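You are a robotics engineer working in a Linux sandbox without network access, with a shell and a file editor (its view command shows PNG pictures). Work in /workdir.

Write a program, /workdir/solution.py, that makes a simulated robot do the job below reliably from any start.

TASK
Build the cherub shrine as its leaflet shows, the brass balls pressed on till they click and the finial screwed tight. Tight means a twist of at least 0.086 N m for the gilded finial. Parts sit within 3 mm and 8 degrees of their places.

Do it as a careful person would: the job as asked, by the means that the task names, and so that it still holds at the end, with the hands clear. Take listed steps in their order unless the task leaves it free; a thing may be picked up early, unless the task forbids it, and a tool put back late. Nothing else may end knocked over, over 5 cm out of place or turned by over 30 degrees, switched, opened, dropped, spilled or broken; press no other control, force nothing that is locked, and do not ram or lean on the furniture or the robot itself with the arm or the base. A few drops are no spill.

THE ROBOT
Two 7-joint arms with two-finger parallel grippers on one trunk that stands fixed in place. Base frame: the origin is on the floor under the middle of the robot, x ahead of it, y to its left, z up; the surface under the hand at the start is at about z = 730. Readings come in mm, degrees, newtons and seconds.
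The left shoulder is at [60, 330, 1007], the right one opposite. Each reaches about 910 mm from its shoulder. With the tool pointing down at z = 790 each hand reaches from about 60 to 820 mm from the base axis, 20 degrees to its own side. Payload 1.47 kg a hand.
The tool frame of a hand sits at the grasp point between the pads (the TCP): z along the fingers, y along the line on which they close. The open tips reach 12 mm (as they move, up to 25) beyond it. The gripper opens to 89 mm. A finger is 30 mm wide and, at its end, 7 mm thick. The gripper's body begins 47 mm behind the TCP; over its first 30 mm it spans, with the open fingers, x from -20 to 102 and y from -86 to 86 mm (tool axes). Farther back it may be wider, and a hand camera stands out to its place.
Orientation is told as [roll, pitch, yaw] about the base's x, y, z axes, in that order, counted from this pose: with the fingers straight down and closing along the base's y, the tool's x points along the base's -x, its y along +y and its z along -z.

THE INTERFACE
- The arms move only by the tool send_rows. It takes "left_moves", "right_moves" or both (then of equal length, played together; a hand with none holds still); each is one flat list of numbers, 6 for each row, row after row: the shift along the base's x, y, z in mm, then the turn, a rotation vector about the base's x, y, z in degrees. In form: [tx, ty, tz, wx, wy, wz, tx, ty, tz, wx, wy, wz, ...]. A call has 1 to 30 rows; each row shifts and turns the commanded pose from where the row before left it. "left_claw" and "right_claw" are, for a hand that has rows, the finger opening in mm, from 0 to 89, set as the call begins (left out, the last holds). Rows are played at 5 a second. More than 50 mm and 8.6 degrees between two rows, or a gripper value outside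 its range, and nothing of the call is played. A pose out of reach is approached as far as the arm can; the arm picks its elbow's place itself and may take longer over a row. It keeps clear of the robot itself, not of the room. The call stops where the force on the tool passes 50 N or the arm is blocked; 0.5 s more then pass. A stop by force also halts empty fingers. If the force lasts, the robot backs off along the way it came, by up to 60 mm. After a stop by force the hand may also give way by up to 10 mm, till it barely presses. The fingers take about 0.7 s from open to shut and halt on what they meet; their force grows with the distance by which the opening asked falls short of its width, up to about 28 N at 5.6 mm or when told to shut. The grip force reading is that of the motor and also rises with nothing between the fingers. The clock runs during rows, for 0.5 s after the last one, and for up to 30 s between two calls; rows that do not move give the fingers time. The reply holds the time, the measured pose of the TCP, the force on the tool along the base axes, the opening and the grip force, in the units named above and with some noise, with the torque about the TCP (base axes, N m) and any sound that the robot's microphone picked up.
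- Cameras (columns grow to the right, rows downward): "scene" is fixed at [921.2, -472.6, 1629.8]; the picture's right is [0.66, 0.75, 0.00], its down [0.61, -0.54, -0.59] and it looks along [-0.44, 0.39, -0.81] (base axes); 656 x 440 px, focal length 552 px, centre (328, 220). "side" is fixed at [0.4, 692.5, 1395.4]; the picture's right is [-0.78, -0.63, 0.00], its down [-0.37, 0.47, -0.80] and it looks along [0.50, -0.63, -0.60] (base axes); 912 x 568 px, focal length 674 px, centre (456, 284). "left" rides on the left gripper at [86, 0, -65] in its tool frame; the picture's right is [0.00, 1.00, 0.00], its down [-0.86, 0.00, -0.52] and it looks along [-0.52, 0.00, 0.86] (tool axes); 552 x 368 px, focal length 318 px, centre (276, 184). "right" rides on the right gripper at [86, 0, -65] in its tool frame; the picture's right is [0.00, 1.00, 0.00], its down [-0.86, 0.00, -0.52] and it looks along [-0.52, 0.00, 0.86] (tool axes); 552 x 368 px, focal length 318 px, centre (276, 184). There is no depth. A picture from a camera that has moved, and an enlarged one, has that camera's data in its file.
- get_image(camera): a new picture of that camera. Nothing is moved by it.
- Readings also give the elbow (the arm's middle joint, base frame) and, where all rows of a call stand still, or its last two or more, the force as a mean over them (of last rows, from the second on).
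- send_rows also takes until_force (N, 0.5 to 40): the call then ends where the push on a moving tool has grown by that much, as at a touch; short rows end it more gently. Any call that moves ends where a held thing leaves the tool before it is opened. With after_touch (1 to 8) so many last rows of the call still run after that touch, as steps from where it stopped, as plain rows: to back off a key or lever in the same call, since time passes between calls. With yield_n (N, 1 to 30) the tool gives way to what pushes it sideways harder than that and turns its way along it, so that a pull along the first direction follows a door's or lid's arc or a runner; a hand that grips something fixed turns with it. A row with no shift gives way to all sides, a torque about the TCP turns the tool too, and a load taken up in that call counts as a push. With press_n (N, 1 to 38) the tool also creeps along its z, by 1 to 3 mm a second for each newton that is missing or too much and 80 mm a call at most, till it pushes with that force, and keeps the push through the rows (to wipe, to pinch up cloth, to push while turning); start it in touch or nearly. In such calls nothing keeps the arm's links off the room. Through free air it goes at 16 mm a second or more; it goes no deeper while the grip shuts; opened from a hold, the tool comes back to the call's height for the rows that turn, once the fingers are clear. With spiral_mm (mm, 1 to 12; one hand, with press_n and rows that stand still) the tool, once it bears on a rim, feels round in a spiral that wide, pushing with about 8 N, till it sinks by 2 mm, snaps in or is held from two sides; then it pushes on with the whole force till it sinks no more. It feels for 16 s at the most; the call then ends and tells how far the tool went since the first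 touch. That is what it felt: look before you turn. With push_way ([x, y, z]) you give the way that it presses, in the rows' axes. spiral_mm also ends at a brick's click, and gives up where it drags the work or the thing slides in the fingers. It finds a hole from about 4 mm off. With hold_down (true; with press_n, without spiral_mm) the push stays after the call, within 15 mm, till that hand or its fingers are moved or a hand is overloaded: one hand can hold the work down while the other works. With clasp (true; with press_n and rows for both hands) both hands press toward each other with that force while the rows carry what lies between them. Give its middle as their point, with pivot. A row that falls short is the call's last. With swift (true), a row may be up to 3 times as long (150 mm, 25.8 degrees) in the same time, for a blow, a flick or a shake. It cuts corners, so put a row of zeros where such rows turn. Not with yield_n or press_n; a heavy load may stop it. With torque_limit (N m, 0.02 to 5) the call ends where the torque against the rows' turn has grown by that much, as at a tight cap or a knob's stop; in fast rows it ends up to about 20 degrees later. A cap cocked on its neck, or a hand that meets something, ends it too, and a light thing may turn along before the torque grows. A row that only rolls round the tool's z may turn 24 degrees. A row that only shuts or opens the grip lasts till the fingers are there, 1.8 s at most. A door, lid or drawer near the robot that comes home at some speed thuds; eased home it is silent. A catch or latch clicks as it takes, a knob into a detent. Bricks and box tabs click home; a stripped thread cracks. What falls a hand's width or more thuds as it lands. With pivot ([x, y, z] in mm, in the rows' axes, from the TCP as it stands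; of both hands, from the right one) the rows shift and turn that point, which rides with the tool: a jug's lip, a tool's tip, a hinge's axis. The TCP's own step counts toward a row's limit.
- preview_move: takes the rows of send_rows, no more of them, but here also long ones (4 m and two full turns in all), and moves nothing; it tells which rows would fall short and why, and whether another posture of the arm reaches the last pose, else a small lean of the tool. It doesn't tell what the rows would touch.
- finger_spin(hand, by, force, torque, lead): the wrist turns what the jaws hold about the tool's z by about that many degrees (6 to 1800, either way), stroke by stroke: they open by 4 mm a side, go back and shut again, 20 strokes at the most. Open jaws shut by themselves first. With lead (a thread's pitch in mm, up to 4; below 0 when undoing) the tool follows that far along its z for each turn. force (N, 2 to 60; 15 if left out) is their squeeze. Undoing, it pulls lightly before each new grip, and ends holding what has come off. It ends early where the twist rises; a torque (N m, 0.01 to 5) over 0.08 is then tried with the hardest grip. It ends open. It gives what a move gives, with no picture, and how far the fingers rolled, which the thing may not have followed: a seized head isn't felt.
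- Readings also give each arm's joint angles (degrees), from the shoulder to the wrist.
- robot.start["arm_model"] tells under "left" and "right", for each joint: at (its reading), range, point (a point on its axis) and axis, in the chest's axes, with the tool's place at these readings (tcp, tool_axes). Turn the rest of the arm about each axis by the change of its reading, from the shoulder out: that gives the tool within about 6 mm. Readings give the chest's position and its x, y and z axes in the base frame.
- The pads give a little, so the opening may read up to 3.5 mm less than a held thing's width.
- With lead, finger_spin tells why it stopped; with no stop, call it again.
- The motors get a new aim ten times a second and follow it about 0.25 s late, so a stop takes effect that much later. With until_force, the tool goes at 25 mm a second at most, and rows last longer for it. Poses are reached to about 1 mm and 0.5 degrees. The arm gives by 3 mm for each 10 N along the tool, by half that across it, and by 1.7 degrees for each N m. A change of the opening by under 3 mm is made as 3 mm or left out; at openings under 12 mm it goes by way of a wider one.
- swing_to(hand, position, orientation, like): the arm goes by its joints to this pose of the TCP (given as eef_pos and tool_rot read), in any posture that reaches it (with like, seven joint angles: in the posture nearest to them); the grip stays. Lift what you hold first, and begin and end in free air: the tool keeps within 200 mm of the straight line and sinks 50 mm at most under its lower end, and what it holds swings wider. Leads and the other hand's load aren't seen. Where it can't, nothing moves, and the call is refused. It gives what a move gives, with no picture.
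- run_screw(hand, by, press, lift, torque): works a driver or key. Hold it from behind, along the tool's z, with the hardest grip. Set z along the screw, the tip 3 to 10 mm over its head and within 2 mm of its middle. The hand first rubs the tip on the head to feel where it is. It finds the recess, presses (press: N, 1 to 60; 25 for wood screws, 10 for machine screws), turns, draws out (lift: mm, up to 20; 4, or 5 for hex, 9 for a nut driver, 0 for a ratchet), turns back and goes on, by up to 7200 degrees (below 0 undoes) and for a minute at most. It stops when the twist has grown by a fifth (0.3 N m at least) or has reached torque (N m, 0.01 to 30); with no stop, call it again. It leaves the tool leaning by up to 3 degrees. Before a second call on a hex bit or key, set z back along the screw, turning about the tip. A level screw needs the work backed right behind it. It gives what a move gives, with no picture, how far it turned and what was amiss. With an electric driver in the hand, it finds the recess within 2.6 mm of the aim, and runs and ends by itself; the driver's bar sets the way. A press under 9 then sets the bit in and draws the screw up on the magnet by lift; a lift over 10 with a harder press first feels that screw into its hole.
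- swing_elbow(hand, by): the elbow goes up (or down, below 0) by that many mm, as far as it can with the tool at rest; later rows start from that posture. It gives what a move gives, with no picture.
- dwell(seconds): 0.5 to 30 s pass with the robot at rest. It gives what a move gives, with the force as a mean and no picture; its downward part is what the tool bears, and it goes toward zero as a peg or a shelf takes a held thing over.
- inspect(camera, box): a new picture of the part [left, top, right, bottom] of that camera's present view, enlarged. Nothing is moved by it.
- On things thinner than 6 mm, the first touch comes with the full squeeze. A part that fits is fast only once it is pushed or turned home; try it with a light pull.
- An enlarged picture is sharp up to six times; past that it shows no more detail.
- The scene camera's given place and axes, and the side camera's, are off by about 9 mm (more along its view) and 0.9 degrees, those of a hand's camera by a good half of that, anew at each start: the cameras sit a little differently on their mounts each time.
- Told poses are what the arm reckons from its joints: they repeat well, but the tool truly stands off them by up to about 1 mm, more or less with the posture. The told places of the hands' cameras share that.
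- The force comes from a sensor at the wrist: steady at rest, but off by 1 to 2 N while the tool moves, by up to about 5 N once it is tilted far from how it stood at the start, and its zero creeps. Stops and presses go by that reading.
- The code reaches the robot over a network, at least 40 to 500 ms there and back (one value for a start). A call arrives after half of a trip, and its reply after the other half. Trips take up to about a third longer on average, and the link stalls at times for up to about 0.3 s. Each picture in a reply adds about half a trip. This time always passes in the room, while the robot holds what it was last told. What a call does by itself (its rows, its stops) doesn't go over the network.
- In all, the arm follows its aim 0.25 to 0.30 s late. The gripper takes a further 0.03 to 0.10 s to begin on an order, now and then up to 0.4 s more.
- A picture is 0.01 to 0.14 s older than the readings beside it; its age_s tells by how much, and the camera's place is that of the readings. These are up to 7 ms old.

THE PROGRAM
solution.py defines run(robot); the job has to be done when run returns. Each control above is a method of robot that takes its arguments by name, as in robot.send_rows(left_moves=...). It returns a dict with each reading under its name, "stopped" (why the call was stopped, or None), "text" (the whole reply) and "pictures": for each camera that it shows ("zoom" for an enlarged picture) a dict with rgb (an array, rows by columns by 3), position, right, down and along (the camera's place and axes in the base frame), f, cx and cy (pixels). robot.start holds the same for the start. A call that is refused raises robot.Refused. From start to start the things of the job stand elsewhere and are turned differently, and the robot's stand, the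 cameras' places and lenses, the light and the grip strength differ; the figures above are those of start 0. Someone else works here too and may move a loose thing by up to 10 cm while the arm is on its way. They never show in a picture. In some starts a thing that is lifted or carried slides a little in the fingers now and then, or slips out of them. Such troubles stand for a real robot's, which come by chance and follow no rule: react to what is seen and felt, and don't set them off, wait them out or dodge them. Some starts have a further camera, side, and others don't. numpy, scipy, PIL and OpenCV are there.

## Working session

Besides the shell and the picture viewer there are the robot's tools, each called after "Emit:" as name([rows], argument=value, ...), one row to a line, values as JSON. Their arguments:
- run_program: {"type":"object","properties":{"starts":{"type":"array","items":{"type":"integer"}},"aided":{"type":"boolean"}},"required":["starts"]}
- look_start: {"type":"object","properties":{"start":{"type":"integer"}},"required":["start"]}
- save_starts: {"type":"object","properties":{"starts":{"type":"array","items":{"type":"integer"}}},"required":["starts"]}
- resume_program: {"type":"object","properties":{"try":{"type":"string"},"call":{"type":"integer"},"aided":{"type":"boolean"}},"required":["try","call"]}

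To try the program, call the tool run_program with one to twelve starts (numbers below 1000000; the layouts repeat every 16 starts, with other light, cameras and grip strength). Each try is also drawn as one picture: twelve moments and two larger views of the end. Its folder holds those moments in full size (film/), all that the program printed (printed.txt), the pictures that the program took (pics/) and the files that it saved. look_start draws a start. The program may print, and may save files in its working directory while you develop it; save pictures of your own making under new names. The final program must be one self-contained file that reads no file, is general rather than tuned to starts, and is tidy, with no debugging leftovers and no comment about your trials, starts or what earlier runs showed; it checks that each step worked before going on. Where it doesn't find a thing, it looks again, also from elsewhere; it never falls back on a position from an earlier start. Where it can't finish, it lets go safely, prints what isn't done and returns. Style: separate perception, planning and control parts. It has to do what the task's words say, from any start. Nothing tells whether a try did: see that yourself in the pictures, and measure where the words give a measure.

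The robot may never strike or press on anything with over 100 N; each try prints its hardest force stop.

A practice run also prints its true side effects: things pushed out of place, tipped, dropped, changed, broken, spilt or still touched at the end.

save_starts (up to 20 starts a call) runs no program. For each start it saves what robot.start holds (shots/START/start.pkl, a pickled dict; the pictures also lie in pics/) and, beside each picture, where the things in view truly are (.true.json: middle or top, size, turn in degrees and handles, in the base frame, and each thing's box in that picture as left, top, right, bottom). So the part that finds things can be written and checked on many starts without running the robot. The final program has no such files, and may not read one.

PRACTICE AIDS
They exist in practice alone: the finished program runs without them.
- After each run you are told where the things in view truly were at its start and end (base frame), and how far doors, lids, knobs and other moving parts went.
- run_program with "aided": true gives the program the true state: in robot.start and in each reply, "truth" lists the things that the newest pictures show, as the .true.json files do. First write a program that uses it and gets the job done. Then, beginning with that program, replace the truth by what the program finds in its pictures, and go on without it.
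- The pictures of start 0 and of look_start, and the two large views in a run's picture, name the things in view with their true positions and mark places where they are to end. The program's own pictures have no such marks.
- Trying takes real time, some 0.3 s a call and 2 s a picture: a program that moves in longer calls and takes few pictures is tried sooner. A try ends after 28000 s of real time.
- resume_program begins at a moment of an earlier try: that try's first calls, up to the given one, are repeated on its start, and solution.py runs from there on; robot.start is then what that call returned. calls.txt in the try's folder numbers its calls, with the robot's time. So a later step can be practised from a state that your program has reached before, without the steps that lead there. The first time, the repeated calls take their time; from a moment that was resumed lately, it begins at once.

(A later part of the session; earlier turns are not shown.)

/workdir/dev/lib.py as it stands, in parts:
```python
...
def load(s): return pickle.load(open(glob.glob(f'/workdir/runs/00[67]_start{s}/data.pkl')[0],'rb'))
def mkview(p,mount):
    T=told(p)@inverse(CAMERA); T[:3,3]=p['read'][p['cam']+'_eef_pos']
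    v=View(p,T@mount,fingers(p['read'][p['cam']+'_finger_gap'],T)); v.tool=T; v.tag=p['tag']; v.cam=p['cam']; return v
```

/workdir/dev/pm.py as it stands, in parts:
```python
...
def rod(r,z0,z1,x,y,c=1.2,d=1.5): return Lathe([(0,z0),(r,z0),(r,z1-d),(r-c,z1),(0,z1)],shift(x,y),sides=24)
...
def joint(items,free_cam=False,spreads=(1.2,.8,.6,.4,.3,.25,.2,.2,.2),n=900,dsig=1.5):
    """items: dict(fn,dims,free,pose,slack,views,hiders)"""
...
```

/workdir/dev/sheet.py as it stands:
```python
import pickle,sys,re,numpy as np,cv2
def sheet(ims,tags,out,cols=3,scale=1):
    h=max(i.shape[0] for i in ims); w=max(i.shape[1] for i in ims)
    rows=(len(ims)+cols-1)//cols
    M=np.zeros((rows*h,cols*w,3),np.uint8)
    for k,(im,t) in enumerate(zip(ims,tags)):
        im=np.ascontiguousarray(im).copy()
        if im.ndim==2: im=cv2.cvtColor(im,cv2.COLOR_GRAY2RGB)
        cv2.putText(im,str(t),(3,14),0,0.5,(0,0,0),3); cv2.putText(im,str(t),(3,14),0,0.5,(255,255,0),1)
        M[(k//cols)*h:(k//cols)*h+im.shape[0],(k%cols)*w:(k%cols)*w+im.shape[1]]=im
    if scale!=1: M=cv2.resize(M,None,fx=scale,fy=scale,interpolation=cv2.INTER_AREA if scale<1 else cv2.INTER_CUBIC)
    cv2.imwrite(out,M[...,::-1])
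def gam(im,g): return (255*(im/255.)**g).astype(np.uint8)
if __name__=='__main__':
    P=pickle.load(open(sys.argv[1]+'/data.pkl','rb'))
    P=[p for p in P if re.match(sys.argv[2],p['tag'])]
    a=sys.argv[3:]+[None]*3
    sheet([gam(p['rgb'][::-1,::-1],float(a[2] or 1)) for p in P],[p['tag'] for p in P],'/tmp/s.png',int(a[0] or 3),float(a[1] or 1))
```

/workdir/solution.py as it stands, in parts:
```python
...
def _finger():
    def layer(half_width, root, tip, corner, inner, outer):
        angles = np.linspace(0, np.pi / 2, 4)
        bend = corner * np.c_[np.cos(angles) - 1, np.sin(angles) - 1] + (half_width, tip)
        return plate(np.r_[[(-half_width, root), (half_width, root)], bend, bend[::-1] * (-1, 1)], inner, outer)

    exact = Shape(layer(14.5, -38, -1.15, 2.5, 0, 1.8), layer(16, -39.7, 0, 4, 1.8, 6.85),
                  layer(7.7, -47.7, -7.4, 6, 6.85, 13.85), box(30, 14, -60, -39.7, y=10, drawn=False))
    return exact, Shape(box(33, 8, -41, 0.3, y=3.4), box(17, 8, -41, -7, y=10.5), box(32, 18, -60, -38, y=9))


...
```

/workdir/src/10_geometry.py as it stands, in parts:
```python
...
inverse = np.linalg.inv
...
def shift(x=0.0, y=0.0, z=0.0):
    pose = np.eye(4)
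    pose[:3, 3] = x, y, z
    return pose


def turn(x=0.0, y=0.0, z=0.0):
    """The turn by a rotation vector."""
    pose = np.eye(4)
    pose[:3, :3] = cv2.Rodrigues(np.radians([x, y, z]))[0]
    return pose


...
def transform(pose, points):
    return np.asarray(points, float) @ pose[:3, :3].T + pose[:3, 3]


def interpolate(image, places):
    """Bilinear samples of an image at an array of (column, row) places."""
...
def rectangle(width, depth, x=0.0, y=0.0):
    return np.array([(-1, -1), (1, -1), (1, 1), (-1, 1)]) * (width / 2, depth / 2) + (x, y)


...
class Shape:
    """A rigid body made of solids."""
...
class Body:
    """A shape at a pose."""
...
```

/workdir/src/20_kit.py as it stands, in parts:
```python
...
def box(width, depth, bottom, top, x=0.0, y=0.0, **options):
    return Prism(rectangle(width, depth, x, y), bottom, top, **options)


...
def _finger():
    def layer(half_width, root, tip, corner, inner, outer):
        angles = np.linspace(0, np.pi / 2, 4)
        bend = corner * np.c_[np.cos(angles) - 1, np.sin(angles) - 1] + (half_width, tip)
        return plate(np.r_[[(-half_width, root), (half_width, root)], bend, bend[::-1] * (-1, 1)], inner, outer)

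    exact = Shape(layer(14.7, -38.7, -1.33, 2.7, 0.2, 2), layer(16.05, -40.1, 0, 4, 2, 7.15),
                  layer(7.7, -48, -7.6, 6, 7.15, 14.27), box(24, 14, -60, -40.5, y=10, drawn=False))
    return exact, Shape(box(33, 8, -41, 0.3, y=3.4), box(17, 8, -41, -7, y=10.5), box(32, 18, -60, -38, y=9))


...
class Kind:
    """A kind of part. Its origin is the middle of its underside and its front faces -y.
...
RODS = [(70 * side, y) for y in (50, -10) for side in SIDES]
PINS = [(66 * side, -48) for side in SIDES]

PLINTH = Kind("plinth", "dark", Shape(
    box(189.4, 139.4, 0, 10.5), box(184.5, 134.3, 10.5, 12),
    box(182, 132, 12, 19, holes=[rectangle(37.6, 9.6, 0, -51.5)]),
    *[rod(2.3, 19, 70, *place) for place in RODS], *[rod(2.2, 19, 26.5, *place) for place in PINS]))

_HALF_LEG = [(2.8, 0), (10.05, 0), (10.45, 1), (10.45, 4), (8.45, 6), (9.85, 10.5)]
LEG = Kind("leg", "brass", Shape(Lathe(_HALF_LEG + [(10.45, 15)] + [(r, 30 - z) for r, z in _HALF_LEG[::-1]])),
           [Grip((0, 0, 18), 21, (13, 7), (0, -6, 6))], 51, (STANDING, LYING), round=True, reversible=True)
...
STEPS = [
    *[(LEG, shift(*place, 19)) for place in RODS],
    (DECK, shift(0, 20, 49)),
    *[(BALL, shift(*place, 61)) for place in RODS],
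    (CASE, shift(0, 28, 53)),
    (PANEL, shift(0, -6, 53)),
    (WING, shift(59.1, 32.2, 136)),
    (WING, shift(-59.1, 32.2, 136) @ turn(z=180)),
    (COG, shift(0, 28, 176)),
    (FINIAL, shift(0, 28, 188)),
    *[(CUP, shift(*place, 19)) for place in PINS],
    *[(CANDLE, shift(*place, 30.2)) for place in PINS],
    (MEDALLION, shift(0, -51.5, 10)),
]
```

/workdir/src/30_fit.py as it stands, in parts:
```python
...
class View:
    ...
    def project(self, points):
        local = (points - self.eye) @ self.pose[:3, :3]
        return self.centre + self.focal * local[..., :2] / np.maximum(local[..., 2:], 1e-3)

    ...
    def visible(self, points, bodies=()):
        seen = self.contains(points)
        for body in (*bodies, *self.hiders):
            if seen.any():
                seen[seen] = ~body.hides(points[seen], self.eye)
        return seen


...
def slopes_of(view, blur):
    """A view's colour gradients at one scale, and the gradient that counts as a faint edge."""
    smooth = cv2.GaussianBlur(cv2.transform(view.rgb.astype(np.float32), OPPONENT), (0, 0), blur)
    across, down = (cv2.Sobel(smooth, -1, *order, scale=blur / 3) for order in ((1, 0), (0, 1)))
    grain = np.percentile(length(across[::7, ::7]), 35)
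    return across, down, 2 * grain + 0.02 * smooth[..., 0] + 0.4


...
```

View /tmp/s.png

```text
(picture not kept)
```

```bash
cd /workdir; python3 - <<'E'
p='/workdir/src/20_kit.py'; s=open(p).read()
s=s.replace("layer(14.5, -38, -1.15, 2.5, 0, 1.8), layer(16, -39.7, 0, 4, 1.8, 6.85)","layer(14.7, -38.7, -1.33, 2.7, 0.2, 2), layer(16.05, -40.1, 0, 4, 2, 7.15)").replace("layer(7.7, -47.7, -7.4, 6, 6.85, 13.85), box(30, 14, -60, -39.7,","layer(7.7, -48, -7.6, 6, 7.15, 14.27), box(24, 14, -60, -40.5,")
open(p,'w').write(s)
E
cd dev; python3 - < /tmp/a.py | tail -1; cat > /tmp/b.py <<'E'
from pm import *
M=pickle.load(open('mounts.pkl','rb')); V=[]
import lib; lib.slopes_of=lru_cache(200)(lib.slopes_of.__wrapped__)
for s in range(16,32,2):
    D=load(s); tp=[t for t in D['truth'] if 'plinth' in t['name']][0]; T0=shift(*tp['centre'][:2],742)@turn(z=tp['yaw'])
    W=[mkview(p,M[s,p['cam']]) for p in D['pics'] if p['tag'].startswith('pl')]
    f=fit(Body(PLINTH.shape,T0),W,[3,3,3,0,0,1],2)
    for v in W:
        v.pose=inverse(f.pose)@v.pose; v.hiders=[Body(b.shape,inverse(f.pose)@b.pose) for b in v.hiders]; V.append(v)
it=dict(fn=plinth,pose=np.eye(4),slack=[1,1,1,0,0,0],views=V,dims=dict(bw=189.4,bd=139.4,bh=10.5,gw=184.5,gd=134.3,gh=12,w=182,d=132,h=19,rx=70,ry=50,rf=-10,rr=2.3,rt=70,px=66,py=-48,pr=2.2,pt=26.5,sw=37.6,sd=9.6,sy=-51.5))
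joint([it],n=500,spreads=(.5,.4,.3,.2,.2,.2))
P=pickle.load(open('cal0.pkl','rb')); C=pickle.load(open('C1.pkl','rb'))
ims=[gam(cv2.resize(p['rgb'][::-1,::-1],None,fx=1.6,fy=1.6,interpolation=cv2.INTER_CUBIC),.5) for p in P if p['tag'] in('plinth1','plinth2','plinth3','plinth4')]
sheet(ims,range(6),'/tmp/s.png',2)
E
time python3 - < /tmp/b.py
```

```text
[-0.22 -0.09 -0.37] [0.3  0.15 0.53] [-0.05 -0.01  0.01 -0.02 -0.11 -0.05] [0.14 0.02 0.14 0.06 0.15 0.05]
plinth [-0.04 -0.05 -1.34] yaw -0.00 tilt 0.00 sup 0.78 bw=188.13 bd=138.29 bh=12.78 gw=184.73 gd=134.29 gh=13.55 w=181.40 d=131.81 h=20.88 rx=70.19 ry=50.29 rf=-9.86 rr=2.35 rt=71.28 px=66.20 py=-47.96 pr=2.22 pt=27.99 sw=37.98 sd=9.54 sy=-51.64
drift rms [0.28 0.31 0.27]
real	0m11.002s
user	0m18.454s
sys	0m1.198s
```

View /tmp/s.png

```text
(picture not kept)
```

```bash
cd /workdir/dev; cat >> pm.py <<'E'
def plinth2(bw=189.7,b0=.5,bh=11.2,go=188,gi=184.7,g0=11.6,gh=12.6,w=181.4,h=19.7,rr=2.35,rt=70,pr=2.2,pt=26.8,sw=37.7,sd=9.6,sy=-51.7):
    return Shape(box(bw,bw-50,b0,bh),box(go,go-50,g0,gh,holes=[rectangle(gi,gi-50)]),box(w,w-50,h-.01,h,holes=[rectangle(sw,sd,0,sy)]),box(w,w-50,11,h-.02,drawn=False),*[rod(rr,20,rt,s*70,y,1,1.2) for s in(-1,1) for y in(50,-10)],*[rod(pr,20,pt,s*66,-48,1,1.2) for s in(-1,1)])
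E
python3 - <<'E'
s=open('/tmp/b.py').read()
s=s[:s.index("it=dict(")]+'''it=dict(fn=plinth2,pose=np.eye(4),slack=[1,1,1,0,0,0],views=V,fix='rt')
joint([it],n=500,spreads=(.5,.4,.3,.2,.2,.2,.2,.2,.2),dsig=.5)
'''
open('/tmp/b.py','w').write(s)
E
time python3 - < /tmp/b.py
```

```text
plinth2 [-0.03 -0.06  0.07] yaw 0.00 tilt 0.00 sup 0.78 bw=188.20 b0=-1.18 bh=11.44 go=188.07 gi=184.23 g0=11.68 gh=11.63 w=181.51 h=19.64 rr=2.31 pr=2.31 pt=26.83 sw=37.91 sd=9.50 sy=-51.63
drift rms [0.29 0.33 0.27]
real	0m17.365s
user	0m28.235s
sys	0m2.287s
```

```bash
cd /workdir; python3 - <<'E'
p='/workdir/src/20_kit.py'; s=open(p).read()
a=s.index('PLINTH = Kind('); b=s.index('_HALF_LEG =')
s=s[:a]+'''PLINTH = Kind("plinth", "dark", Shape(
    box(190, 140, 0, 0.01), box(190, 140, 0, 10.6, drawn=False),
    box(188.1, 138.1, 11.6, 11.7, holes=[rectangle(184.25, 134.25)]),
    box(181.5, 131.5, 10, 19.6, drawn=False), box(181.5, 131.5, 19.6, 19.7, holes=[rectangle(37.8, 9.5, 0, -51.7)]),
    *[rod(2.3, 20, 70, *place) for place in RODS], *[rod(2.3, 20, 26.8, *place) for place in PINS]))

'''+s[b:]
for o,n in [("*place, 19)","*place, 20)"),("20, 49)","20, 50)"),("*place, 61)","*place, 62)"),("28, 53)","28, 54)"),("-6, 53)","-6, 54)"),("32.2, 136)","32.2, 137)"),("28, 176)","28, 177)"),("28, 188)","28, 189)"),("*place, 30.2)","*place, 31.2)"),("-51.5, 10)","-51.7, 11)")]: s=s.replace(o,n)
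open(p,'w').write(s)
E
cd dev; python3 - < /tmp/a.py | tail -4; cat > /tmp/b.py <<'E'
from lib import *
M=pickle.load(open('mounts.pkl','rb'))
im=np.full((900,1800,3),255,np.uint8)
col={'leg':(200,150,0),'cup':(255,120,0),'little':(0,0,255),'cog':(255,0,0),'plinth':(0,0,0),'deck':(60,60,60),'case':(150,0,150),'board':(170,140,120),'table':(0,170,80)}
rng=np.random.default_rng(0); allp=[]
for s in range(16,32):
    D=load(s); pan=[t for t in D['truth'] if 'panel' in t['name']][0]; B=shift(*pan['centre'][:2],742)@turn(z=pan['yaw']+90)@shift(-127,300)
    for cam in('left','right'):
        V=[mkview(p,M[s,cam]) for p in D['pics'] if p['tag'].startswith('sv') and p['cam']==cam]
        bp=transform(B,np.c_[rng.uniform(-160,160,1500),rng.uniform(-360,360,1500),np.zeros(1500)])
        tp=np.c_[rng.uniform(-205,190,2500),rng.uniform(-560,485,2500),np.zeros(2500)-12]; tp=transform(B,tp[(abs(tp[:,0])>175)|(abs(tp[:,1])>385)])
        def sam(v,P): 
            P=P[v.visible(P)]; return np.log(interpolate(cv2.GaussianBlur(v.rgb.astype('f'),(0,0),1),v.project(P))+8)
        ref=np.concatenate([sam(v,bp) for v in V]); ref=np.median(ref-ref[:,1:2],0); tref=np.concatenate([sam(v,tp) for v in V]); tref=np.median(tref-tref[:,1:2],0)
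        if s<22: print(s,cam,ref,tref-ref)
        for v in V:
            a=np.r_[sam(v,bp),sam(v,tp)+.2]
            if len(a)<30: continue
            lum=np.percentile(a[:,1],70)
            items=[('board',sam(v,bp)[:12]),('table',sam(v,tp)[:12])]
            for t in D['truth']:
                k=[k for k in col if k in t['name']]
                if k: items.append((k[0],sam(v,np.r_[t['centre'][:2],min(t['centre'][2],760)]+rng.uniform(-1,1,(8,3))*(20 if k[0] in('plinth','deck','case') else 4))))
            for k,a in items:
                for c in a-ref-lum: allp.append((k,c))
for i in rng.permutation(len(allp)):
    k,c=allp[i]; red,yel,l=c[0]-c[1],(c[0]+c[1])/2-c[2],c.max()
    cv2.circle(im,(int(300+red*600),int(600-yel*400)),1,col[k],-1); cv2.circle(im,(int(1600+l*300),int(600-yel*400)),1,col[k],-1)
for y in np.arange(-.6,1.5,.2): cv2.line(im,(0,int(600-y*400)),(1800,int(600-y*400)),(200,200,255)); cv2.putText(im,'%.1f'%y,(0,int(600-y*400)),0,.5,(0,0,0))
for x in np.arange(-.4,1,.2): cv2.line(im,(int(300+x*600),0),(int(300+x*600),900),(200,200,255)); cv2.putText(im,'%.1f'%x,(int(300+x*600),890),0,.5,(0,0,0))
for x in np.arange(-2,.6,.5): cv2.line(im,(int(1600+x*300),0),(int(1600+x*300),900),(200,200,255)); cv2.putText(im,'%.1f'%x,(int(1600+x*300),890),0,.5,(0,0,0))
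cv2.imwrite('/tmp/s.png',im[...,::-1])
E
time python3 - < /tmp/b.py
```

```text
30 r [ 0.91 -1.01 -2.21 -0.35 -0.23  0.04] [0.6  0.71] tool err [-0.03 -0.12  0.04] sd [0.05 0.05 0.14] world [-0.48 -0.28 -0.04 -0.49] 0.60
31 l [-2.3   3.35 -1.4  -0.34  0.27  0.4 ] [0.74 0.8 ] tool err [-0.19  0.18 -0.24] sd [0.16 0.11 0.46] world [-0.32  0.57  0.24 -0.05] 0.64
31 r [ 2.87  2.21  5.1  -0.   -0.26  0.03] [0.7  0.78] tool err [-0.35 -0.11  0.26] sd [0.21 0.24 0.46] world [-0.33  0.39 -0.26 -0.18] 0.63
[ 0.   -0.08 -0.39] [0.29 0.15 0.5 ] [-0.05 -0.01  0.01 -0.02 -0.11 -0.05] [0.14 0.02 0.14 0.06 0.15 0.05]
16 left [ 0.11  0.   -0.25] [-0.25  0.    0.08]
16 right [ 0.07  0.   -0.23] [-0.25  0.    0.07]
17 left [ 0.07  0.   -0.16] [-0.24  0.    0.09]
17 right [ 0.05  0.   -0.17] [-0.25  0.    0.07]
18 left [ 0.08  0.   -0.21] [-0.24  0.    0.09]
18 right [ 0.07  0.   -0.19] [-0.24  0.    0.07]
19 left [ 0.11  0.   -0.21] [-0.23  0.    0.08]
19 right [ 0.08  0.   -0.21] [-0.23  0.    0.07]
20 left [ 0.08  0.   -0.18] [-0.24  0.    0.08]
20 right [ 0.05  0.   -0.15] [-0.25  0.    0.07]
21 left [ 0.16  0.   -0.27] [-0.24  0.    0.08]
21 right [ 0.1   0.   -0.24] [-0.24  0.    0.07]
real	0m11.487s
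user	0m10.627s
sys	0m1.060s
```

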